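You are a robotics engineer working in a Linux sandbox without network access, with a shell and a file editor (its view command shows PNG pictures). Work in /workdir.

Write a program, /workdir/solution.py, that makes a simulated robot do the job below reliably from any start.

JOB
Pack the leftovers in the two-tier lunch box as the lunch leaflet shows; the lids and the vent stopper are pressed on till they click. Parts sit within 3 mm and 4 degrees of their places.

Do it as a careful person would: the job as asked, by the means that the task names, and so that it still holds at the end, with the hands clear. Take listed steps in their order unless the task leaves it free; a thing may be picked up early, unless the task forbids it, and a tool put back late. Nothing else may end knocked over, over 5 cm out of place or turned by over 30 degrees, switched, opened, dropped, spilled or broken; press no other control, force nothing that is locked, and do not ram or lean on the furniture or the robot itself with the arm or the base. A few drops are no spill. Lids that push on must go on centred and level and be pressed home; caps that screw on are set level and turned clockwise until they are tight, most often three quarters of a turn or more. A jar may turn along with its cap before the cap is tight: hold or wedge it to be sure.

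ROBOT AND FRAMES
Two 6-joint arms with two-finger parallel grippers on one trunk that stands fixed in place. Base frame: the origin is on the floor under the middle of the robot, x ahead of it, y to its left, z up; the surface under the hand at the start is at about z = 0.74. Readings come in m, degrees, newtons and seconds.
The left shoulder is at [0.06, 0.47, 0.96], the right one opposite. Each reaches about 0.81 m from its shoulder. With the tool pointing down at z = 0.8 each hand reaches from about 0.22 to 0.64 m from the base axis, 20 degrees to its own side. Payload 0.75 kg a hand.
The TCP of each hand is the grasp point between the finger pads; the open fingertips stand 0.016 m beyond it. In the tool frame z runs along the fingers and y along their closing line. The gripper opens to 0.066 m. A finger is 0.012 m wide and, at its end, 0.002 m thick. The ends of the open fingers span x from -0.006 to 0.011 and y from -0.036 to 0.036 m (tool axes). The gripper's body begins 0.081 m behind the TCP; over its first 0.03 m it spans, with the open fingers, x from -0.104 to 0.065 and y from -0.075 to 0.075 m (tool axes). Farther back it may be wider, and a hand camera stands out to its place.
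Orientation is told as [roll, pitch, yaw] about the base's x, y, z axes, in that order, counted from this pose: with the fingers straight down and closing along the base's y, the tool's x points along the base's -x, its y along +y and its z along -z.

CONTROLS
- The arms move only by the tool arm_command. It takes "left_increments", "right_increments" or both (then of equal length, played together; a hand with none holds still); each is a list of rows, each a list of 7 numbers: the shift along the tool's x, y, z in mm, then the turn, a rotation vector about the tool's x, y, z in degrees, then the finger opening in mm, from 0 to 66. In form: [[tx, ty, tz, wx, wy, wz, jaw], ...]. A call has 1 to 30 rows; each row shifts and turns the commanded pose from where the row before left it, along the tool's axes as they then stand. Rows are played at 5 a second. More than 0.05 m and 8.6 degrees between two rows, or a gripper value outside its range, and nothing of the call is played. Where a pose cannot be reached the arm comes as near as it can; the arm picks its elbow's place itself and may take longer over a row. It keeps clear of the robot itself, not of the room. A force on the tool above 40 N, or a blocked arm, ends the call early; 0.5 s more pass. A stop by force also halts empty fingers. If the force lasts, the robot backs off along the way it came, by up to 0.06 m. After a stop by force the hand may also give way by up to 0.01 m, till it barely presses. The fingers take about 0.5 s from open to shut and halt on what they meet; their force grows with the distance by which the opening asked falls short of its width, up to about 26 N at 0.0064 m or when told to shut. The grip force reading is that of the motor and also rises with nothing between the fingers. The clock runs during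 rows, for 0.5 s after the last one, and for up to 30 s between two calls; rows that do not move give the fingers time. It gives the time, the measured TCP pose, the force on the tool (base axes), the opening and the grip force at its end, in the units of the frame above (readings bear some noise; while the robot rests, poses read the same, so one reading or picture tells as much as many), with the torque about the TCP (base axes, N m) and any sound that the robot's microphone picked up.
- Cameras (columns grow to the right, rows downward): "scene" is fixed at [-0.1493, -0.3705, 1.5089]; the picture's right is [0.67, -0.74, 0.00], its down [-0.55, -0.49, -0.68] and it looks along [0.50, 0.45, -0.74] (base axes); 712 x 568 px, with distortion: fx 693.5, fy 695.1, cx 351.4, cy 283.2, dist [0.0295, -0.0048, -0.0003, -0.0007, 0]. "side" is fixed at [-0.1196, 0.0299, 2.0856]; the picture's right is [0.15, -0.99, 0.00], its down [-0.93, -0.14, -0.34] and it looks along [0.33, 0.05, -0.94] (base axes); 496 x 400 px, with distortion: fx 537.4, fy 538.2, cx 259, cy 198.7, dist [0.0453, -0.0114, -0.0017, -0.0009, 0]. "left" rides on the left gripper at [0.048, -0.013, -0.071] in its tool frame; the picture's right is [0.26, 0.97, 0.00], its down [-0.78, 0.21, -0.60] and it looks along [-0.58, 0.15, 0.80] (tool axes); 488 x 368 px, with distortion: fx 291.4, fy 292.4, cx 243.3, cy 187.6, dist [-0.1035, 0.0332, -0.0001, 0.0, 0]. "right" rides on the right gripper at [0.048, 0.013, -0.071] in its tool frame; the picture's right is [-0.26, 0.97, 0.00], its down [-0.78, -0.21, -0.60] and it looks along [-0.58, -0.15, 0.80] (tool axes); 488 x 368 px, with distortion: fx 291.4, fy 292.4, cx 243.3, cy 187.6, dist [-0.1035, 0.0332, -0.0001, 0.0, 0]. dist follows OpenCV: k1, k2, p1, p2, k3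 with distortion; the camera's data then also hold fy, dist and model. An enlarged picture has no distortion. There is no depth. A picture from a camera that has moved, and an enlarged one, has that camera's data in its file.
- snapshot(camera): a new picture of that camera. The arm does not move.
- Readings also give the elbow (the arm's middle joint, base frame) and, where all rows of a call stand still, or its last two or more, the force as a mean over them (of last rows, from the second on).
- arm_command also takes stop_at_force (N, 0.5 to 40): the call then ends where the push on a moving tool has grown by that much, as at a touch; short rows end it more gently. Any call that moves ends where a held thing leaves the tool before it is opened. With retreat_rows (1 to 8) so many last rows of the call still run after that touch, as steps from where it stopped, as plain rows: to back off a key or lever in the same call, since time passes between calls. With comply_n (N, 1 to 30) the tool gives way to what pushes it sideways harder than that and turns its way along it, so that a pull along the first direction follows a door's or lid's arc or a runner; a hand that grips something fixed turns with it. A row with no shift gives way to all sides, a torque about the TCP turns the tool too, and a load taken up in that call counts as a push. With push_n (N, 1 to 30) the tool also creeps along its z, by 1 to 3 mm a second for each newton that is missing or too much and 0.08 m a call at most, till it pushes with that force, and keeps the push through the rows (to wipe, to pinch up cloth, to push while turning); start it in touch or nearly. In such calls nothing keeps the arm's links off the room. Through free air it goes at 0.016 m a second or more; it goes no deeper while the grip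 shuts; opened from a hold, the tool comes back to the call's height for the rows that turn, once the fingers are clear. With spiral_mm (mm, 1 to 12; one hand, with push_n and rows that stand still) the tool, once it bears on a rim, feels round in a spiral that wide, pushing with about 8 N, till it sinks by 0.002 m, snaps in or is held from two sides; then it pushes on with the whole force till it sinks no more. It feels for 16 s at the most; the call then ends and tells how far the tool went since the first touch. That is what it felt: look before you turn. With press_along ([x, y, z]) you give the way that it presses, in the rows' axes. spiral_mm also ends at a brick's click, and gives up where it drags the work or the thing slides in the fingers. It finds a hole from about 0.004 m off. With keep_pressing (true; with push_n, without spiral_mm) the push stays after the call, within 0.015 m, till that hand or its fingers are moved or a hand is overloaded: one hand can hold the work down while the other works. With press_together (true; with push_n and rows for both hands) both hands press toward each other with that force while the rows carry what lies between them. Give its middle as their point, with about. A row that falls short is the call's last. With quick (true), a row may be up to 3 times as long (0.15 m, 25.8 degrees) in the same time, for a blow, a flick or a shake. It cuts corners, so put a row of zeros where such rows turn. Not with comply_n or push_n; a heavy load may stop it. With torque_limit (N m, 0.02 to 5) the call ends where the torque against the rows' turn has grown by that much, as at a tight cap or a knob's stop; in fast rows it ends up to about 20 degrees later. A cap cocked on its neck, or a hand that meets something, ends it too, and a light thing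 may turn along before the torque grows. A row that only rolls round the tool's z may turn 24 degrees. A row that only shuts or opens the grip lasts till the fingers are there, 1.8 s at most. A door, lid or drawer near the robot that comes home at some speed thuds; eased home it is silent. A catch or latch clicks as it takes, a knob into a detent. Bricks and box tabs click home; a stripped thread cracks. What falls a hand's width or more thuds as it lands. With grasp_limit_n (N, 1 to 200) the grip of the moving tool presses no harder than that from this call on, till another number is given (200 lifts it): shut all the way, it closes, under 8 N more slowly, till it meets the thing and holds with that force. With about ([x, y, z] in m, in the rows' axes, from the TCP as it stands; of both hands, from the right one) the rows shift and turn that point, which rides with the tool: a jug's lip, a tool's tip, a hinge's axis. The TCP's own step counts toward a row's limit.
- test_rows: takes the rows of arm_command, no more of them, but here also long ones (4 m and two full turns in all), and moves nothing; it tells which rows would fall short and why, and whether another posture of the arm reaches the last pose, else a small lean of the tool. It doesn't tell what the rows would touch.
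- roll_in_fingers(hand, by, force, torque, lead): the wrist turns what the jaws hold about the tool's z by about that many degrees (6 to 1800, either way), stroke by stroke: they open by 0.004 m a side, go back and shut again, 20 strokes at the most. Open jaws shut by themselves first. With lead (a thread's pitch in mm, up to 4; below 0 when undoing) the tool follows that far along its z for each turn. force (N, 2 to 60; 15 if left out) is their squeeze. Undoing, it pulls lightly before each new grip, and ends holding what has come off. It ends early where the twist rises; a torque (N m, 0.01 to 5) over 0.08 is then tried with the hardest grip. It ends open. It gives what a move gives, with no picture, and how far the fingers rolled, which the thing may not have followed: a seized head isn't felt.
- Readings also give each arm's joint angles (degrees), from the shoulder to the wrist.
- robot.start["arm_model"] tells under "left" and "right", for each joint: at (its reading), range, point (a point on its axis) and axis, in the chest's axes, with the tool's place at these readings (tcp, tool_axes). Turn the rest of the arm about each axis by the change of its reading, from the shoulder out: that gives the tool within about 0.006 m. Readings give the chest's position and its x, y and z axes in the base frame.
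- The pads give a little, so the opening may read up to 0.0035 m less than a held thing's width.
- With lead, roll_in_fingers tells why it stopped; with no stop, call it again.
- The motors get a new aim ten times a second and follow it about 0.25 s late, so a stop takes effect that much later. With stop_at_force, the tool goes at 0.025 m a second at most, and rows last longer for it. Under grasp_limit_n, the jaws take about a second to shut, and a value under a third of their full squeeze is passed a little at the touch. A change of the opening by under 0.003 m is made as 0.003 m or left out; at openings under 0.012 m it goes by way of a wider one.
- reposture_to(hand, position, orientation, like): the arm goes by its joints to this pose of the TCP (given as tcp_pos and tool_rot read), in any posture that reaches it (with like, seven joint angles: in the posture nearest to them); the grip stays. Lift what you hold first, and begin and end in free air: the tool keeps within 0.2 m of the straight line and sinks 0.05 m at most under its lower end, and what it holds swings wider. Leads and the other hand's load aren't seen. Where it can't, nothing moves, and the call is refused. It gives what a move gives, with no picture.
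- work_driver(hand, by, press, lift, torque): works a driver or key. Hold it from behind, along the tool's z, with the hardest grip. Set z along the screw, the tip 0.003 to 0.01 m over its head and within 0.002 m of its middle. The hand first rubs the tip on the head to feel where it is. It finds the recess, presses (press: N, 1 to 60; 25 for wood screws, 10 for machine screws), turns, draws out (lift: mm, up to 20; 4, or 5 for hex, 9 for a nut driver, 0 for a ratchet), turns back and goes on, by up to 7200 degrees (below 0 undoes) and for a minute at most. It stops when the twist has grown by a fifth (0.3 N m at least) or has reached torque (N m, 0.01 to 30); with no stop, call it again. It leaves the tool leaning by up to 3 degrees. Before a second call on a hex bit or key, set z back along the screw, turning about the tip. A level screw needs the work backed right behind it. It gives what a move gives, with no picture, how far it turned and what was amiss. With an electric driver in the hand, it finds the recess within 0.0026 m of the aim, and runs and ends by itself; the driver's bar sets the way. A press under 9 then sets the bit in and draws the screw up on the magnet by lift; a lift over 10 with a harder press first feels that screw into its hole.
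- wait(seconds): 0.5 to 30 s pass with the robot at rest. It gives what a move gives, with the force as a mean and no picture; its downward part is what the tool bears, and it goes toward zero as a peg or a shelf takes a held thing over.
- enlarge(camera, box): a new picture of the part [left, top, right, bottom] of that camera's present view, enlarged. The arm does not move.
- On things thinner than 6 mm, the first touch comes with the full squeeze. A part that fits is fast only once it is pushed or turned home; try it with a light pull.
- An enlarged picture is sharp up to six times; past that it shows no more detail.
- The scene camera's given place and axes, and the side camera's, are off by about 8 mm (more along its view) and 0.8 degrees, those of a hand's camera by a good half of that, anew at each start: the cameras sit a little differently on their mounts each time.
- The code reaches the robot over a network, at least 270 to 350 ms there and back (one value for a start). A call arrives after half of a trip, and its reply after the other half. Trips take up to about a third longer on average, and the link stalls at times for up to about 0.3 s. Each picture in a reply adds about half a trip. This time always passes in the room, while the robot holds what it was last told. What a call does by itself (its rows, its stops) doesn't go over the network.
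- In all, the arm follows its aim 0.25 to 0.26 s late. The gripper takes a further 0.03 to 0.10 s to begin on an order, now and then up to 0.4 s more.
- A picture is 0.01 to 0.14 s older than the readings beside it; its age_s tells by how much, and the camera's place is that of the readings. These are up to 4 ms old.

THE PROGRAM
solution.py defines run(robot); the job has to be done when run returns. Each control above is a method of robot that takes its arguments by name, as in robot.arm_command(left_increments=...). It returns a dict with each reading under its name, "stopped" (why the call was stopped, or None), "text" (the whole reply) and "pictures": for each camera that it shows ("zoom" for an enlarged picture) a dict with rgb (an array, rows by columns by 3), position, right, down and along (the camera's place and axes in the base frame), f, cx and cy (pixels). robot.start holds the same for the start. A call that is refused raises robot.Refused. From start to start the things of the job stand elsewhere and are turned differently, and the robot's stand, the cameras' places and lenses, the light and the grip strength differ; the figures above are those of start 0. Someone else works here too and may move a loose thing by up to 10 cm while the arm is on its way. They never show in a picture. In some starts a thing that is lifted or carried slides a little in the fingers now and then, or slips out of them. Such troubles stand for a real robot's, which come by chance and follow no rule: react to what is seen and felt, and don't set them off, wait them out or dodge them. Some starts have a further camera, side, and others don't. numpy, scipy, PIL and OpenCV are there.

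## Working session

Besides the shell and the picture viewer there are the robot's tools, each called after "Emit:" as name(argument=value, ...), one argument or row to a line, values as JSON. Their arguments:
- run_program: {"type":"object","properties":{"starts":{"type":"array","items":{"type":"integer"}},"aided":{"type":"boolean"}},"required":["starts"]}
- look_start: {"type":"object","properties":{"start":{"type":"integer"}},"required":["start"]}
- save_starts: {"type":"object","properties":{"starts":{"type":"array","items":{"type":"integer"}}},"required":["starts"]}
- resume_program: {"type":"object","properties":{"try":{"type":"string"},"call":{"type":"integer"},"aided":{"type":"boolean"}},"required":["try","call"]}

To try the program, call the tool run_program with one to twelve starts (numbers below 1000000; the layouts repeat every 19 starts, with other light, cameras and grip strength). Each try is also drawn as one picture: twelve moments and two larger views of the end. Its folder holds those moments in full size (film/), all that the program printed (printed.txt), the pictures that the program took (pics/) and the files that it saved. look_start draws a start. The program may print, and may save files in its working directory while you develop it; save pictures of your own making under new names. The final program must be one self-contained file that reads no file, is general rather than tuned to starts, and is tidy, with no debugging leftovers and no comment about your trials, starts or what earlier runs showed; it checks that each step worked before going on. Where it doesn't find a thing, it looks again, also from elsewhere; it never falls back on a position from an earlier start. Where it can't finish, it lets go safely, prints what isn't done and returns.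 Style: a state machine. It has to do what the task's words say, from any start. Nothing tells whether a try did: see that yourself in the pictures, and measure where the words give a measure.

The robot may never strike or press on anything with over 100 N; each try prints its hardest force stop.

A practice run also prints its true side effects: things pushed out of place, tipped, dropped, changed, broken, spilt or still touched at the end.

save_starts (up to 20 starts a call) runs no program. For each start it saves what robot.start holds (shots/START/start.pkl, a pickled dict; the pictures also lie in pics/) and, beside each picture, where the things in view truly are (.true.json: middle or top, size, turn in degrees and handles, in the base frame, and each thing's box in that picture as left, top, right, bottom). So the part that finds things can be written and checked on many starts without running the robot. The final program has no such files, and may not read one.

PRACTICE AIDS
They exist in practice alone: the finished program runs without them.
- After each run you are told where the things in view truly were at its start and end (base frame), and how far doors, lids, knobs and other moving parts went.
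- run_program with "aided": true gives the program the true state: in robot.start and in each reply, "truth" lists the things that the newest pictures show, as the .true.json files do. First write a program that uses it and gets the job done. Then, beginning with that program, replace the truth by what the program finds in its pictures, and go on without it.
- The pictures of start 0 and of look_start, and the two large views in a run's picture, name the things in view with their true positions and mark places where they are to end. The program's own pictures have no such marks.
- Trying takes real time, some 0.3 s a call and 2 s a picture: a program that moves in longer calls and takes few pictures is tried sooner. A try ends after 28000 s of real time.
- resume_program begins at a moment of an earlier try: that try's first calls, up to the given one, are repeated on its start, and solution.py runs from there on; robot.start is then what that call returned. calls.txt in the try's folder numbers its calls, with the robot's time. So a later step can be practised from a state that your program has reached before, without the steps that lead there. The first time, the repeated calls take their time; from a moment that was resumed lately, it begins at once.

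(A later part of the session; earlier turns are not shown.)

```bash
cd /workdir && cat src/80_job.py
```

```text
# ---------------------------------------------------------------- the job

class Step:
    """One part of the leaflet: a kind of thing and its place in mm, on the box's topmost tier or on its lid.

    The long side of the box runs along x, and row 1 is the one farther from the robot. A part that sits on
    another follows it by the share snug. Where the fingers have no room, they let it go from the height fall.
    """

    def __init__(self, kind, x, row, z, yaw=0, on=None, snug=0.0, fall=0):
        self.kind, self.x, self.row, self.z, self.yaw = kind, x * MM, row, z * MM, yaw * DEG
        self.on, self.snug, self.fall = on, snug, fall * MM


ROWS, ROW_OFFSET = (1, -1), 31 * MM
STEPS = [
    Step(DIVIDER, 0, 0, 4, 90),
    *(Step(CHICKEN, -51, row, 4) for row in ROWS),
    *(Step(SPINACH, -51, row, 26, on=CHICKEN, snug=0.5) for row in ROWS),
    *(Step(RICE, 51, row, 4) for row in ROWS),
    Step(UPPER_TIER, 0, 0, 48),
    Step(DIVIDER, 0, 0, 10, 90),
    *(Step(POT, -51, row, 10) for row in ROWS),
    *(step for row in ROWS for step in (Step(POT_LID, -51, row, 29, on=POT, snug=1.0),
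                                        Step(SEALED_POT, -51, row, 10))),
    *(Step(CUP, 51, row, 10) for row in ROWS),
    *(Step(PLUM, 51, row, 14, on=CUP, snug=0.5, fall=12) for row in ROWS),
    Step(BOX_LID, 0, 0, 45),
    Step(STOPPER, 0, 0, 29),
]
GUIDED = (DIVIDER, POT_LID, STOPPER, *COVERS)  # parts that their seats hold in place

# Tool poses from which the table is surveyed: x, y, z, yaw and pitch.
OUTLOOKS = {
    "right": [(0.38, -0.26, 1.06, 0, 20), (0.33, -0.12, 1.06, 0, 15), (0.30, -0.04, 0.98, 90, 10),
              (0.30, -0.08, 0.92, 30, 5), (0.38, -0.08, 0.97, -90, 10), (0.46, -0.20, 1.02, -165, 15),
              (0.46, -0.20, 0.96, -10, 5)],
    "left": [(0.33, 0.08, 1.04, -60, 15), (0.30, 0.03, 0.97, -90, 10), (0.34, 0.04, 0.92, -60, 0),
             (0.34, 0.20, 1.06, 0, 15), (0.45, 0.20, 1.02, -165, 15), (0.38, 0.42, 1.06, 0, 20),
             (0.38, 0.26, 0.97, 90, 10), (0.42, 0.52, 0.96, -60, 10)],
}
PATIENCE = 10  # setbacks that one step may have
NUDGES = MM * np.array([(0, 0, 0), (0, 0, 0), (0, 1.3, 0), (0, -1.3, 0), (1.3, 0, 0), (-1.3, 0, 0)])
HARDEST_PUSH = 33.0
SHORT_LIFT, IN_THE_CUP = 4 * MM, 7 * MM


class Job:
    """The state machine. Each state is a method that returns the next state."""

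    def __init__(self, robot):
        self.robot, self.scene = robot, Scene()
        self.arms = [Arm(robot, "right"), Arm(robot, "left")]
        self.planner, self.eyes = Planner(self.scene, self.arms), Eyes(robot, self.scene)
        self.todo, self.doubtful, self.taken_up = list(STEPS), [], []
        self.placed = {}  # the step of each thing that is done
        self.box, self.far_row = None, 1  # the topmost tier or lid, and the side of its far row
        self.arm, self.thing, self.leg = self.arms[0], None, None
        self.previewed = self.origin = self.last_seen = None
        self.setbacks = self.corrections = self.relays = self.jams = 0

    def run(self):
        state = self.survey
        while state:
            try:
                state = state()
            except (Interrupted, OutOfReach, self.robot.Refused) as trouble:
                self.arm = getattr(trouble, "arm", self.arm)
                state = self.setback(self.recover)

    def setback(self, remedy):
        """Counts a setback. When patience is at an end, only what puts the load down is still tried."""
        self.setbacks += 1
        self.planner.whim = 0.5 * (self.setbacks - 1)
        if self.setbacks > PATIENCE + 5:
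            return self.report
        if self.setbacks > PATIENCE + 3 and self.arm.load:
            return self.let_go
        if self.setbacks > PATIENCE and remedy != self.recover:
            return self.put_back if self.arm.load else self.finish
        return remedy

    # -- places

    @property
    def step(self):
        return self.todo[0]

    @property
    def clicked(self):
        return any(arm.clicked for arm in self.arms)

    def contents(self):
        """The loose things in the open tier."""
        return [thing for thing in self.scene.in_the_open() if thing.packed and thing.kind not in (LOWER_TIER, *GUIDED)]

    def nominal_goal(self, step):
        proud = step.kind.press.proud if step.kind.press and not self.clicked else 0.0
        return self.box.pose @ flat_pose(step.x, step.row * self.far_row * ROW_OFFSET, step.z + proud, step.yaw)

    def base(self, step):
        """The packed thing that a step's part sits on, or None."""
        return min((thing for thing in self.scene.packed() if thing.kind is step.on),
                   key=lambda thing: norm((thing.pose - self.nominal_goal(step))[:2, 3]), default=None)

    def goal(self, step=None):
        step = step or self.step
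        goal, base = self.nominal_goal(step), self.base(step)
        return shifted(goal, step.snug * (base.pose - goal)[:3, 3] * (1, 1, 0)) if base else goal

    def destination(self):
        """Where the thing of the present leg is to be let go."""
        if not self.leg.last:
            return self.leg.place
        return self.goal() @ pose(NUDGES[self.jams] + self.step.fall * UP) @ self.leg.place

    def over_destination(self):
        return self.planner.hover(self.destination() @ inverse(self.arm.held), self.arm.gap, self.arm.load_points)

    def in_place(self, thing, shift, yaw):
        """Whether a thing stands upright within so many mm and degrees of its goal.

        A plum cannot be gripped in its cup, so it counts as a part of the cup and is shifted with it.
        """
        step = self.placed.get(thing) or self.step
        if thing.kind is PLUM:
            return norm((thing.pose - self.base(step).pose)[:2, 3]) < IN_THE_CUP
        off, period = inverse(self.goal(step)) @ thing.pose, thing.kind.period
        turned = abs(wrap(yaw_of(off), period)) if period else 0.0
        away = max(norm(off[:2, 3]), norm(off[:2, 3] + self.lopsidedness(thing)[:2]))
        return away < shift * MM and turned < yaw * DEG and tilt_of(off) < 20 * DEG

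    def lopsidedness(self, thing):
        """How far the plum in a cup lies off its middle, along the box's axes."""
        offsets = [(plum.pose - thing.pose)[:3, 3] * (1, 1, 0) for plum in self.scene.all_of(PLUM)]
        return next((offset for offset in offsets if norm(offset) < IN_THE_CUP), np.zeros(3)) @ self.box.pose[:3, :3]

    # -- moves

    def travel(self, arm, target):
        self.planner.make_way(arm)
        self.arm = arm
        arm.follow(self.planner.way(arm, target))

    def close_in(self, arm, target, thing):
        """Looks from afar, then from the pose that target gives; tells whether a thing is where it should be."""
        self.travel(arm, self.planner.afar(target(), arm.load_points))
        self.eyes.look()
        if thing and self.eyes.misses(thing):
            return False
        arm.move(target())
        self.eyes.look()
        return not (thing and self.eyes.misses(thing))

    def lower(self, tool, entry):
        """Brings the tool down by stages from the height entry to just over a pose; tells whether the way was free."""
        arm, near = self.arm, 3 * MM
        entry = max(entry, near)
        arm.move(raised(tool, entry), step=10 * MM)
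        arm.settle(raised(tool, entry), 0.5 * MM)
        for height in [*np.linspace(entry, near, int((entry + 8 * MM) / (11 * MM)) + 1)[1:], 0.7 * MM]:
            if height < near:
                arm.settle(raised(tool, near), 0.6 * MM, 3)
            for _ in range(2):  # friction alone may hold the arm back once
                arm.move(raised(tool, height), step=6 * MM)
                if (arm.tool - tool)[2, 3] < height + 3.2 * MM:
                    break
            else:
                return False
        return True

    def withdraw(self):
        """Takes the fingers away from what they touched, up to where they can open wide."""
        with suppress(OutOfReach):
            self.arm.move(self.planner.stand_off(self.arm.tool), step=9 * MM)
        self.arm.fingers(WIDE_OPEN, 1, grasp_limit_n=FIRM)

    def tour(self, arm, shift=(0, 0)):
        """Views of the table from all outlooks of an arm, shifted sideways, and their pictures."""
        self.arm, views, pictures = arm, [], []
        arm.error = arm.surveyed
        for outlook in OUTLOOKS[arm.side]:
            with suppress(OutOfReach):
                arm.move(shifted(tool_pose(*outlook), (*shift, 0)), step=45 * MM)
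                pictures.append(self.eyes.picture(arm))
                views.append(View(arm, pictures[-1], self.scene.things))
        arm.move(parking(arm), step=45 * MM)
        return views, pictures

    def look_round(self, kind, middle, levels):
        """Looks at a place from three sides; returns the clearest unknown thing of a kind near it, or None."""
        vantages = list(self.planner.vantages(np.r_[middle[:2], max(levels)], 0.24 + kind.size[0] / 2))
        if not vantages:
            return None
        self.eyes.begin(vantages[0][0], {})
        for arm, tool in vantages:
            self.travel(arm, tool)
            self.eyes.look()
        finds = [find for level in levels
                 for find in self.scene.locate(kind, self.eyes.views, np.r_[middle[:2], level], 0.16, 8)]
        quality, thing = max(finds, key=lambda find: find[0], default=(0.0, None))
        return thing if quality > 0.55 else None

    def forget(self, thing):
        """Gives up the known place of a thing."""
        if thing in self.scene.things:
            self.scene.things.remove(thing)
        self.scene.missing.append(thing.kind)
        self.last_seen = thing.middle

    def lose(self, thing):
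        self.forget(thing)
        return self.setback(self.search)

    # -- states: finding

    def survey(self):
        """Calibrates both arms and finds the things."""
        for self.arm in self.arms:
            self.arm.reposture(raised(parking(self.arm), 0.1))
        views = []
        for arm in self.arms:
            own, pictures = self.tour(arm)
            arm.balance = white_balance(pictures)
            calibrate_mount(arm, pictures)
            views += own
        for view in views:
            view.hide_fingers()
        rough_calibration(views)
        self.scene.take_stock(views, DISTINCT, 0.3)
        self.scene.register(views, (20, 12, 8, 4))
        self.scene.take_stock(views, INVENTORY)
        self.scene.register(views, (5, 3, 3))
        for arm in self.arms:
            arm.surveyed = arm.error
        return self.sweep if self.scene.missing else self.choose

    def sweep(self):
        """Looks over the whole table again, from other places, for what is missing."""
        angle, views = 2.4 * self.setbacks, []
        for arm in self.arms:
            self.travel(arm, parking(arm))
            views += self.tour(arm, (0.02 * np.cos(angle) - 0.02, 0.04 * np.sin(angle)))[0]
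        for view in views:
            view.hide_fingers()
        self.scene.take_stock(views, self.scene.missing)
        return self.choose

    def search(self):
        """Looks round the place where the present step's thing was last."""
        levels = [TABLE_MIDDLE[2]]
        if norm((self.last_seen - self.box.middle)[:2]) < 0.16:
            levels.append(self.goal()[2, 3])
        thing = self.look_round(self.step.kind, self.last_seen, levels)
        if thing:
            self.scene.add_find(thing)
            self.scene.set_on_ground(thing, 7 * MM)
            self.thing, thing.inspected = thing, True
        return self.choose

    def find_box(self):
        """Looks round the place where the box was."""
        box = self.box
        with self.scene.without(self.scene.packed()):
            found = self.look_round(box.kind, box.middle, [box.pose[2, 3]])
        if found is None:
            return self.setback(self.find_box)
        yaw = yaw_of(box.pose) + wrap(yaw_of(found.pose) - yaw_of(box.pose), np.pi)
        self.scene.move_packed(flat_pose(*found.pose[:2, 3], box.pose[2, 3], yaw) @ inverse(box.pose))
        return self.choose

    def claim_box(self):
        """Takes the lower tier as the box, with the chicken's end toward the nearer shoulder."""
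        if LOWER_TIER in self.scene.missing:
            return self.setback(self.sweep)
        self.box = self.scene.all_of(LOWER_TIER)[0]
        self.box.packed = True
        nearest = min((arm.shoulder - self.box.middle for arm in self.arms), key=norm)
        if self.box.pose[:3, 0] @ nearest > 0:
            self.box.pose = self.box.pose @ flat_pose(0, 0, 0, np.pi)
        self.far_row = -np.sign(self.box.pose[:3, 1] @ nearest)
        return self.choose

    # -- states: packing

    def choose(self):
        if not self.todo or self.setbacks > PATIENCE:
            return self.finish
        if self.box is None:
            return self.claim_box
        kind = self.step.kind
        if kind in self.scene.missing:
            return self.setback(self.sweep if self.last_seen is None or self.setbacks % 3 == 2 else self.search)
        if self.thing not in self.scene.things:
            self.thing = min((thing for thing in self.scene.all_of(kind) if not thing.packed),
                             key=lambda thing: norm(thing.middle - self.goal()[:3, 3]))
        if kind is STOPPER and not self.thing.inspected:  # from afar it looks the same standing and lying
            self.forget(self.thing)
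            return self.search
        if self.in_place(self.thing, 6, 10):
            self.thing.packed = True
            return self.press if kind.press and not self.clicked else self.check
        return self.plan

    def plan(self):
        thing, goal = self.thing, raised(self.goal(), self.step.fall)
        leg = self.leg = self.planner.plan(thing, goal)
        self.jams = 0
        if leg is None:
            return self.lose(thing)
        if not leg.last:
            self.relays += 1
            return self.approach if self.relays < 3 else self.setback(self.approach)
        way = difference(thing.pose @ leg.twin, leg.place)
        leg.short = thing.packed and thing.kind not in GUIDED and norm(way[:3]) < 9 * MM and norm(way[3:]) < 20 * DEG
        leg.place = pose(-self.lopsidedness(thing) / 2) @ inverse(goal) @ leg.place
        return self.approach if leg.short else self.preview

    def preview(self):
        """Looks at the goal with the empty hand, in the posture in which the thing will be brought."""
        arm, grip, base = self.leg.arm, self.leg.grip, self.base(self.step)
        bulk = apply(inverse(grip), self.thing.kind.bulk)
        self.eyes.begin(arm, {thing: leeway(1.5, 0.3, 1) for thing in (self.thing, base) if thing})
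        if not self.close_in(arm, lambda: self.planner.hover(self.destination() @ grip, WIDE_OPEN, bulk), self.box):
            return self.setback(self.find_box)
        self.previewed = arm.error, self.box.pose
        return self.approach

    def approach(self):
        leg, thing = self.leg, self.thing
        self.eyes.begin(leg.arm, {} if leg.short else {thing: leeway(4, 0.7, 5)})
        found = self.close_in(leg.arm, lambda: self.planner.stand_off(thing.pose @ leg.twin @ leg.grip), thing)
        return self.grasp if found else self.lose(thing)

    def grasp(self):
        arm, thing, hold = self.arm, self.thing, self.thing.kind.hold
        self.origin = thing.pose @ self.leg.twin
        tool = self.origin @ self.leg.grip
        arm.fingers(self.leg.opening, 1)
        arm.move(backed(tool, 22 * MM), step=15 * MM)
        arm.settle(backed(tool, 22 * MM), 1.2 * MM, 3)
        arm.move(tool, step=8 * MM)
        if arm.settle(tool, 0.7 * MM, 4) > 3.5 * MM:
            self.withdraw()
            return self.lose(thing)
        self.scene.things.remove(thing)
        arm.load, arm.held, thing.packed = thing, inverse(self.leg.grip), False
        arm.fingers(0.0, 2, grasp_limit_n=hold.squeeze)
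        if arm.holding:  # the fingers centre it along their closing line only
            arm.held = shifted(arm.held, (inverse(arm.tool) @ self.origin - arm.held)[:3, 3] * (1, 0, 1))
            arm.move(raised(arm.tool, SHORT_LIFT) if self.leg.short
                     else self.planner.hover(arm.tool, hold.width, arm.load_points), step=12 * MM)
        if not arm.holding:
            return self.dropped
        return self.set_down if self.leg.short else self.carry

    def carry(self):
        arm, error = self.arm, None
        if self.leg.last:
            error, box_pose = self.previewed
            self.scene.move_packed(box_pose @ inverse(self.box.pose))
        self.eyes.begin(arm, {}, error)
        watched = self.box if self.leg.last and self.step.kind not in COVERS else None
        found = self.close_in(arm, self.over_destination, watched)
        if not arm.holding:
            return self.dropped
        return self.set_down if found else self.setback(self.put_back)

    def set_down(self):
        tool = self.destination() @ inverse(self.arm.held)
        if self.leg.last and self.step.fall:
            self.arm.move(tool, step=6 * MM)
            free = self.arm.settle(tool, 0.4 * MM, 8) < 2 * MM
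        else:
            free = self.lower(tool, SHORT_LIFT if self.leg.short else (self.over_destination() - tool)[2, 3] - 9 * MM)
        if free or self.leg.short or not self.leg.last:
            return self.release
        self.arm.move(self.over_destination(), step=10 * MM)
        self.jams += 1
        return self.carry if self.jams < len(NUDGES) else self.setback(self.put_back)

    def release(self):
        arm, thing = self.arm, self.thing
        thing.pose, thing.packed = self.goal() if self.leg.last else self.leg.place, self.leg.last
        for rider in self.scene.packed():
            above = (rider.pose - self.origin)[:3, 3]
            if norm(above[:2]) < IN_THE_CUP and 0 < above[2] < thing.kind.size[2] + 2 * MM:
                rider.pose = shifted(rider.pose, (thing.pose - self.origin)[:3, 3])
        self.scene.things.append(thing)
        arm.load = None
        arm.fingers(max(release_opening(thing.kind.hold), arm.gap + RELEASE), 2)
        self.withdraw()
        return self.choose

    def press(self):
        """Presses a lid or the stopper harder and harder till it clicks."""
        thing, press = self.thing, self.thing.kind.press
        arm, grip = self.planner.touch(thing)
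        self.eyes.begin(arm, {thing: leeway(3, 1, 2)})
        if not self.close_in(arm, lambda: self.planner.stand_off(thing.pose @ grip), thing):
            return self.lose(thing)
        if not self.in_place(thing, 5, 4):
            return self.setback(self.plan)
        tool = thing.pose @ grip
        arm.fingers(press.gap, 1)
        seated = self.lower(tool, 12 * MM)
        for force in range(8, 48, 4) if seated else ():
            clicked = self.clicked
            arm.push(arm.joints_for(raised(tool, (arm.tool - tool)[2, 3]), arm.q), [force - 2, force, force])
            if clicked or arm.force[2] > HARDEST_PUSH:
                arm.push(arm.q, [force * 2 / 3, force / 3, 0])
                break
        self.withdraw()
        if not self.clicked:
            return self.setback(self.press if seated and self.setbacks % 2 == 0 else self.plan)
        thing.pose = raised(thing.pose, (self.goal() - thing.pose)[2, 3])
        return self.tick_off if thing.kind is POT_LID else self.check

    def check(self):
        """Measures from above where the part has come to sit, and has it set again if it is off."""
        thing, kind = self.thing, self.thing.kind
        for arm, tool in self.planner.vantages(self.box.pose[:3, 3] + 30 * MM * UP, 0.29):
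            self.eyes.begin(arm, {**dict.fromkeys(self.contents(), leeway(2, 0.3, 2)), thing: leeway(4, 0.3, 5)})
            self.travel(arm, tool)
            self.eyes.look()
            self.eyes.look(ROUND_SIGHT)
            if kind not in COVERS and self.eyes.misses(self.box):
                return self.setback(self.find_box)
            if not self.eyes.misses(thing):
                break
        else:
            return self.lose(thing)
        slack = 0.3 * max(0, self.corrections - 2)
        if self.in_place(thing, 3.0 if kind in GUIDED else 1.7 + slack, 2.7 + slack):
            return self.tick_off
        self.corrections += 1
        if self.corrections < 7 and not self.clicked:
            return self.plan
        if not self.clicked:
            self.doubtful.append(kind)
        return self.tick_off

    def tick_off(self):
        thing, base, scene = self.thing, self.base(self.step), self.scene
        thing.pose = raised(thing.pose, (self.goal() - thing.pose)[2, 3])
        if thing.kind is DIVIDER:
            thing.pose = self.goal()
        elif thing.kind is POT_LID:
            scene.things[:] = [other for other in scene.things if other not in (thing, base)]
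            scene.things.append(Thing(SEALED_POT, raised(thing.pose, (base.pose - thing.pose)[2, 3])))
        elif thing.kind in COVERS:
            scene.things[:] = [other for other in scene.things if not other.packed or other.kind.floor or other is thing]
            yaw = yaw_of(self.box.pose) + wrap(yaw_of(thing.pose) - yaw_of(self.box.pose), np.pi)
            self.box, thing.pose = thing, flat_pose(*thing.pose[:3, 3], yaw)
        self.placed[thing] = self.todo.pop(0)
        self.thing = self.last_seen = None
        self.setbacks = self.corrections = self.relays = self.planner.whim = 0
        for arm in self.arms:
            arm.clicked = False
        return self.choose if thing.kind is POT_LID else self.audit

    def audit(self):
        """Takes up again the step of a part that the last check shows to be shifted or gone."""
        for thing in self.contents():
            step = self.placed.get(thing)
            if step is None or self.taken_up.count(step) >= 2 or thing.kind is POT:  # sauce may glare; its lid will tell
                continue
            gone = self.eyes.misses(thing)
            if gone or not self.in_place(thing, 2.3, 3.2):
                self.todo.insert(0, self.placed.pop(thing))
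                self.taken_up.append(step)
                self.thing = thing
                return self.lose(thing) if gone else self.plan
        return self.choose

    # -- states: trouble and the end

    def recover(self):
        """Frees the arm after a move that was cut short."""
        arm = self.arm
        arm.regain(25 * MM if arm.tool[2, 3] < TABLE_Z + 0.22 else 0.0)
        if arm.load:
            return self.put_back if arm.holding else self.dropped
        self.withdraw()
        return self.choose if self.scene.all_of(*INVENTORY) else self.survey

    def dropped(self):
        arm, thing = self.arm, self.thing
        thing.pose, arm.load = arm.tool @ arm.held, None
        arm.fingers(self.leg.opening, 1)
        self.withdraw()
        return self.lose(thing)

    def put_back(self):
        self.leg.place, self.leg.last, self.leg.short = self.origin, False, False
        return self.carry

    def let_go(self):
        """Lowers the load straight down till it rests on something, and opens the hand."""
        arm = self.arm
        arm.command, height = arm.read, apply(arm.tool, arm.load_points)[:, 2].min() - TABLE_Z
        with suppress(Interrupted):
            arm.play([raised(arm.read, -depth) for depth in np.arange(0, height, 4 * MM)], stop_at_force=8)
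        arm.command, arm.load = arm.read, None
        arm.fingers(min(WIDE_OPEN, arm.gap + 10 * MM))
        arm.regain(80 * MM)
        return self.finish

    def finish(self):
        for arm in self.arms:
            self.travel(arm, parking(arm))
        return self.report

    def report(self):
        if self.todo:
            print("Not done:", ", ".join(step.kind.name for step in self.todo))
        if self.doubtful:
            print("Perhaps out of place:", ", ".join(kind.name for kind in self.doubtful))
        if not self.todo and not self.doubtful:
            print("The lunch box is packed.")


def run(robot):
    Job(robot).run()
```

```bash
cd /workdir && cat src/10_geometry.py src/55_scene.py src/70_eyes.py
```

```text
"""Packs the two-tier lunch box in the order of the lunch leaflet."""
from contextlib import contextmanager, suppress
from functools import cached_property
from itertools import product

import cv2
import numpy as np
from scipy import ndimage
from scipy.spatial.transform import Rotation

MM = 0.001
DEG = np.pi / 180
TABLE_Z = 0.74
UP = np.array([0.0, 0.0, 1.0])
TOOL_DOWN = np.diag([-1.0, 1.0, -1.0])


# ---------------------------------------------------------------- geometry

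def turn(rotvec):
    return cv2.Rodrigues(np.asarray(rotvec, float))[0]


def rotvec_of(rotation):
    return Rotation.from_matrix(rotation).as_rotvec()


def pose(position=(0, 0, 0), rotation=None):
    out = np.eye(4)
    out[:3, 3] = position
    if rotation is not None:
        out[:3, :3] = rotation
    return out


def flat_pose(x, y, z, yaw=0.0):
    return pose((x, y, z), turn(UP * yaw))


def small_pose(twist):
    return pose(twist[:3], turn(twist[3:6]))


def inverse(a):
    return pose(-a[:3, :3].T @ a[:3, 3], a[:3, :3].T)


def apply(a, points):
    return np.asarray(points) @ a[:3, :3].T + a[:3, 3]


def shifted(a, offset):
    return pose(a[:3, 3] + offset, a[:3, :3])


def raised(a, height):
    return shifted(a, UP * height)


def blend(a, b, share):
    spin = rotvec_of(b[:3, :3] @ a[:3, :3].T)
    return pose(a[:3, 3] + share * (b[:3, 3] - a[:3, 3]), turn(spin * share) @ a[:3, :3])


def difference(a, b):
    """Shift and turn, in base axes, that lead from pose a to pose b."""
    return np.r_[b[:3, 3] - a[:3, 3], rotvec_of(b[:3, :3] @ a[:3, :3].T)]


def yaw_of(a):
    return np.arctan2(a[1, 0], a[0, 0])


def tilt_of(a):
    return np.arccos(min(1.0, abs(a[2, 2])))


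def wrap(angle, period=2 * np.pi):
    return (angle + period / 2) % period - period / 2


def nearest_rotation(matrix):
    u, _, vt = np.linalg.svd(matrix)
    return u @ vt


def norm(vector):
    return float(np.linalg.norm(vector))


def tool_rotation(yaw=0.0, pitch=0.0, roll=0.0):
    """Fingers down, leaned by roll and pitch, then turned about the vertical."""
    return Rotation.from_euler("xyz", [roll, pitch, yaw]).as_matrix() @ TOOL_DOWN


def angles_of(rotation):
    return Rotation.from_matrix(rotation @ TOOL_DOWN).as_euler("xyz", degrees=True)


# ---------------------------------------------------------------- the scene

INVENTORY = {POT_LID: 2, PLUM: 2, SPINACH: 2, CUP: 2, CHICKEN: 2, LOWER_TIER: 1, BOX_LID: 1, UPPER_TIER: 1, POT: 2,
             RICE: 2, DIVIDER: 2, STOPPER: 1, TRAY: 1, MAT: 1, LEAFLET: 1}
DISTINCT = (POT_LID, PLUM, SPINACH, CUP, CHICKEN, LOWER_TIER, BOX_LID)
NEAR_EDGE = 0.15
MARGINS = {LEAFLET: 6 * MM}


class Scene:
    """What stands on the table, as far as it has been seen."""

    def __init__(self):
        self.things = [Thing(DECK, np.eye(4))]
        self.missing = [kind for kind, count in INVENTORY.items() for _ in range(count)]

    def all_of(self, *kinds):
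        return [thing for thing in self.things if thing.kind in kinds]

    def packed(self):
        return [thing for thing in self.things if thing.packed]

    def in_the_open(self):
        """The things that no tier or lid covers."""
        level = max((thing.pose[2, 3] for thing in self.packed() if thing.kind in COVERS), default=0.0)
        return [thing for thing in self.things if not thing.packed or thing.pose[2, 3] >= level]

    def add_find(self, thing):
        self.missing.remove(thing.kind)
        self.things.append(thing)

    def move_packed(self, change):
        for thing in self.packed():
            thing.pose = change @ thing.pose

    @contextmanager
    def without(self, things):
        self.things[:] = [thing for thing in self.things if thing not in things]
        try:
            yield
        finally:
            self.things.extend(things)

    def under(self, point, own=None):
        """The topmost tray or tier that has a point over its floor, or None."""
        basins = [thing for thing in self.things if thing.kind.floor and thing is not own
                  and np.all(np.abs(apply(inverse(thing.pose), point)[:2]) < thing.kind.size[:2] / 2)
                  and thing.pose[2, 3] < point[2]]
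        return max(basins, key=lambda thing: thing.pose[2, 3], default=None)

    def ground(self, point, own=None):
        basin = self.under(point, own)
        if basin is None:
            return TABLE_Z
        return basin.kind.floor + (TABLE_Z if basin.kind in FIXTURES else basin.pose[2, 3])

    def set_on_ground(self, thing, within=np.inf):
        ground = TABLE_Z if thing.kind in FIXTURES else self.ground(thing.middle, thing)
        height = thing.points[:, 2].min() - ground
        if height < within:
            thing.pose = raised(thing.pose, -height)

    def clearance(self, points, ignore=(), limit=12 * MM):
        """Distance from each point to the nearest thing, up to limit."""
        flat = points.reshape(-1, 3)
        room = np.minimum(flat[:, 2] - TABLE_Z + FLOOR_SLACK, limit)
        low, high = flat.min(0) - 2 * limit, flat.max(0) + 2 * limit
        for thing in self.things:
            corners = thing.points
            if thing in ignore or np.any(corners.min(0) > high) or np.any(corners.max(0) < low):
                continue
            local, margin = apply(inverse(thing.pose), flat), MARGINS.get(thing.kind, 0.0)
            for least, most, offsets in thing.kind.solids:
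                near = np.all((local > least - limit - margin) & (local < most + limit + margin), 1)
                room[near] = np.minimum(room[near], (local[near] @ DIRECTIONS.T - offsets).max(1) - margin)
        return room.reshape(points.shape[:-1])

    def free(self, outlines, own):
        """Which outlines, lying just over the ground, keep well away from the things and from the rims."""
        if not len(outlines):
            return np.zeros(0, bool)
        from_things = self.clearance(outlines + 20 * MM * UP, [own, *self.all_of(TRAY, MAT)], 22 * MM)
        from_small = self.clearance(outlines + 3 * MM * UP, [own, *self.all_of(TRAY, MAT)], 10 * MM)
        from_rims = self.clearance(outlines - MM * UP, [own], 7 * MM)
        return (from_things.min(1) > 21 * MM) & (from_small.min(1) > 9 * MM) & (from_rims.min(1) > 5 * MM)

    def taken(self, thing):
        """Whether a find is only a part of something that is known already."""
        for other in self.things:
            if other.kind.colour == thing.kind.colour:
                local = apply(inverse(other.pose), thing.middle)
                if np.all(np.abs(local[:2]) < other.kind.size[:2] / 2 + 3 * MM) and abs(local[2]) < 60 * MM:
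                    return True
        return False

    def locate(self, kind, views, middle=TABLE_MIDDLE, radius=TABLE_RADIUS, depth=2):
        """Things of a kind that the views show near middle, and that are not known otherwise; the surest first."""
        finds = []
        for rest in kind.rests:
            lying = tilt_of(rest) > 1
            turns = 8 if lying and not kind.period else 2 if kind.period == 2 * np.pi else 1
            wide = int(np.clip(kind.size[0] / (10 * MM), 8, 24))
            covers = self.all_of(*{MAT: (BOX_LID, UPPER_TIER, DIVIDER), LEAFLET: (TRAY, MAT)}.get(kind, ()))
            for where in patches(views, kind, rest, middle, radius, covers, float(kind is MAT))[:6]:
                if where[0, 3] < NEAR_EDGE or self.taken(Thing(kind, where)):
                    continue
                trials = []
                for yaw in np.arange(turns) * 2 * np.pi / turns:
                    centre = apply(where, kind.middle)
                    thing = Thing(kind, pose(centre, turn(UP * yaw)) @ shifted(where, -centre))
                    quality, seen = fit(thing, views, leeway(wide, depth, 15), (wide, wide // 2, 4, 3))
                    trials.append((quality * min(1.0, 0.5 + seen) * (0.9 if lying else 1.0), thing))
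                finds.append(max(trials, key=lambda trial: trial[0]))
        return sorted(finds, key=lambda find: -find[0])

    def take_stock(self, views, kinds, least=0.5):
        """Adds the things of some kinds that are missing and that the views show."""
        for kind in [kind for kind in dict.fromkeys(kinds) if kind in self.missing]:
            for quality, thing in self.locate(kind, views):
                if quality > least and kind in self.missing and not self.taken(thing):
                    self.add_find(thing)
                    self.set_on_ground(thing)

    def register(self, views, reaches):
        """Adjusts the things and the calibration of the arms to all views together."""
        things = [thing for thing in self.things if thing.kind is not DECK]
        for thing in things:
            self.set_on_ground(thing)
        beliefs = [Belief([thing], leeway(15, 0.5 if self.all_of(TRAY, MAT)[1:] else 2, 10)) for thing in things]
        for reach in reaches:
            sightings = [Sighting(view, thing, reach) for view in views for thing in things]
            sightings = [s for s in sightings if s.seen > 0.25 and len(s.points) > 0.4 * s.visible]
            adjust(sightings, beliefs, {view.arm for view in views}, max(1.0, reach / 3), 2)


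# ---------------------------------------------------------------- looking from close by

WHOLE, ROUND_SIGHT = (0.0, 0.0, 1.0, 1.0), (0.25, 0.03, 0.75, 0.53)  # parts of a hand camera's picture


class Eyes:
    """Takes series of pictures with a hand camera, and keeps the scene and the arm's calibration true to them."""

    def __init__(self, robot, scene):
        self.robot, self.scene = robot, scene
        self.arm, self.views, self.beliefs = None, [], []

    def picture(self, arm, part=WHOLE):
        height, width = self.robot.start["pictures"][arm.side]["rgb"].shape[:2]
        box = np.multiply(part, (width, height, width, height)).round().astype(int).tolist()
        return self.robot.enlarge(camera=arm.side, box=box)["pictures"]["zoom"]

    def begin(self, arm, doubts, error=None):
        """Starts a series in one posture of the arm, whose error may be known. Some things may be off by a doubt."""
        arm.error = arm.expected = arm.surveyed if error is None else error
        arm.spread = arm.LOCAL_SPREAD * (1.0 if error is None else 0.4)
        self.arm, self.views = arm, []
        packed = [thing for thing in self.scene.packed() if thing not in doubts]
        self.beliefs = [Belief([thing], doubts.get(thing, leeway(0.7, 0.3, 0.7)))
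                        for thing in self.scene.things if thing not in packed and thing.kind not in FIXTURES]
        if packed:
            self.beliefs.append(Belief(packed, leeway(1.5, 0.1, 0.7)))

    def look(self, part=WHOLE):
        view = View(self.arm, self.picture(self.arm, part), self.scene.things)
        view.hide_fingers()
        if self.arm.load:
            self.fit_load(view)
        self.views.append(view)
        things = [thing for thing in self.scene.in_the_open() if thing.kind not in FIXTURES]
        for reach in (14, 7, 4, 3):
            sightings = [Sighting(view, thing, reach) for view in self.views for thing in things]
            things = list(dict.fromkeys(s.thing for s in sightings if s.visible))
            clear = [s for s in sightings if s.visible > 8 and len(s.points) > 0.4 * s.visible]
            adjust(clear, self.beliefs, [self.arm], max(1.0, reach / 3), 2)

    def fit_load(self, view):
        """Finds how the thing in the fingers sits, and hides it in the view. Returns the agreement."""
        arm, thing = view.arm, view.arm.load
        tool, sway = arm.true_tool(view.q), thing.kind.hold.sway
        thing.pose = tool @ arm.held
        spread = np.r_[1.2 * MM, 0.4 * MM, 2.5 * MM, sway, sway, DEG if thing.kind.period else 0.0]
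        view.things = ()
        result = fit(thing, [view], spread, (20, 10, 5, 4), tool @ pose(TIP / 2))
        view.things = self.scene.things
        arm.held = inverse(tool) @ thing.pose
        for body in thing.kind.bodies:
            local = apply(inverse(view.camera) @ thing.pose, body)
            view.cover(view.pixels(np.c_[local[:, :2], np.maximum(local[:, 2], 0.01)]), 3)
        return result

    def misses(self, thing):
        """Whether the newest view shows that a thing is not where it should be, or that it fits better close by.

        The box is judged together with what is in it.
        """
        view, group = self.views[-1], [thing]
        if thing.packed and thing.kind in (LOWER_TIER, *COVERS):
            group = [member for member in self.scene.in_the_open() if member.packed]
        quality, seen = agreement([Sighting(view, member, 3) for member in group])
        if seen < 0.15 or quality < 0.45:
            return seen >= 0.15
        quality = max(quality, agreement([Sighting(view, thing, 3)])[0])
        if quality > 0.85:
            return False
        foot = np.r_[thing.middle[:2], thing.points[:, 2].min()]
        with self.scene.without(group):
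            rivals = self.scene.locate(thing.kind, [view], foot, 60 * MM)
        return any(other > quality + 0.15 and norm((rival.middle - thing.middle)[:2]) > 6 * MM for other, rival in rivals)
```

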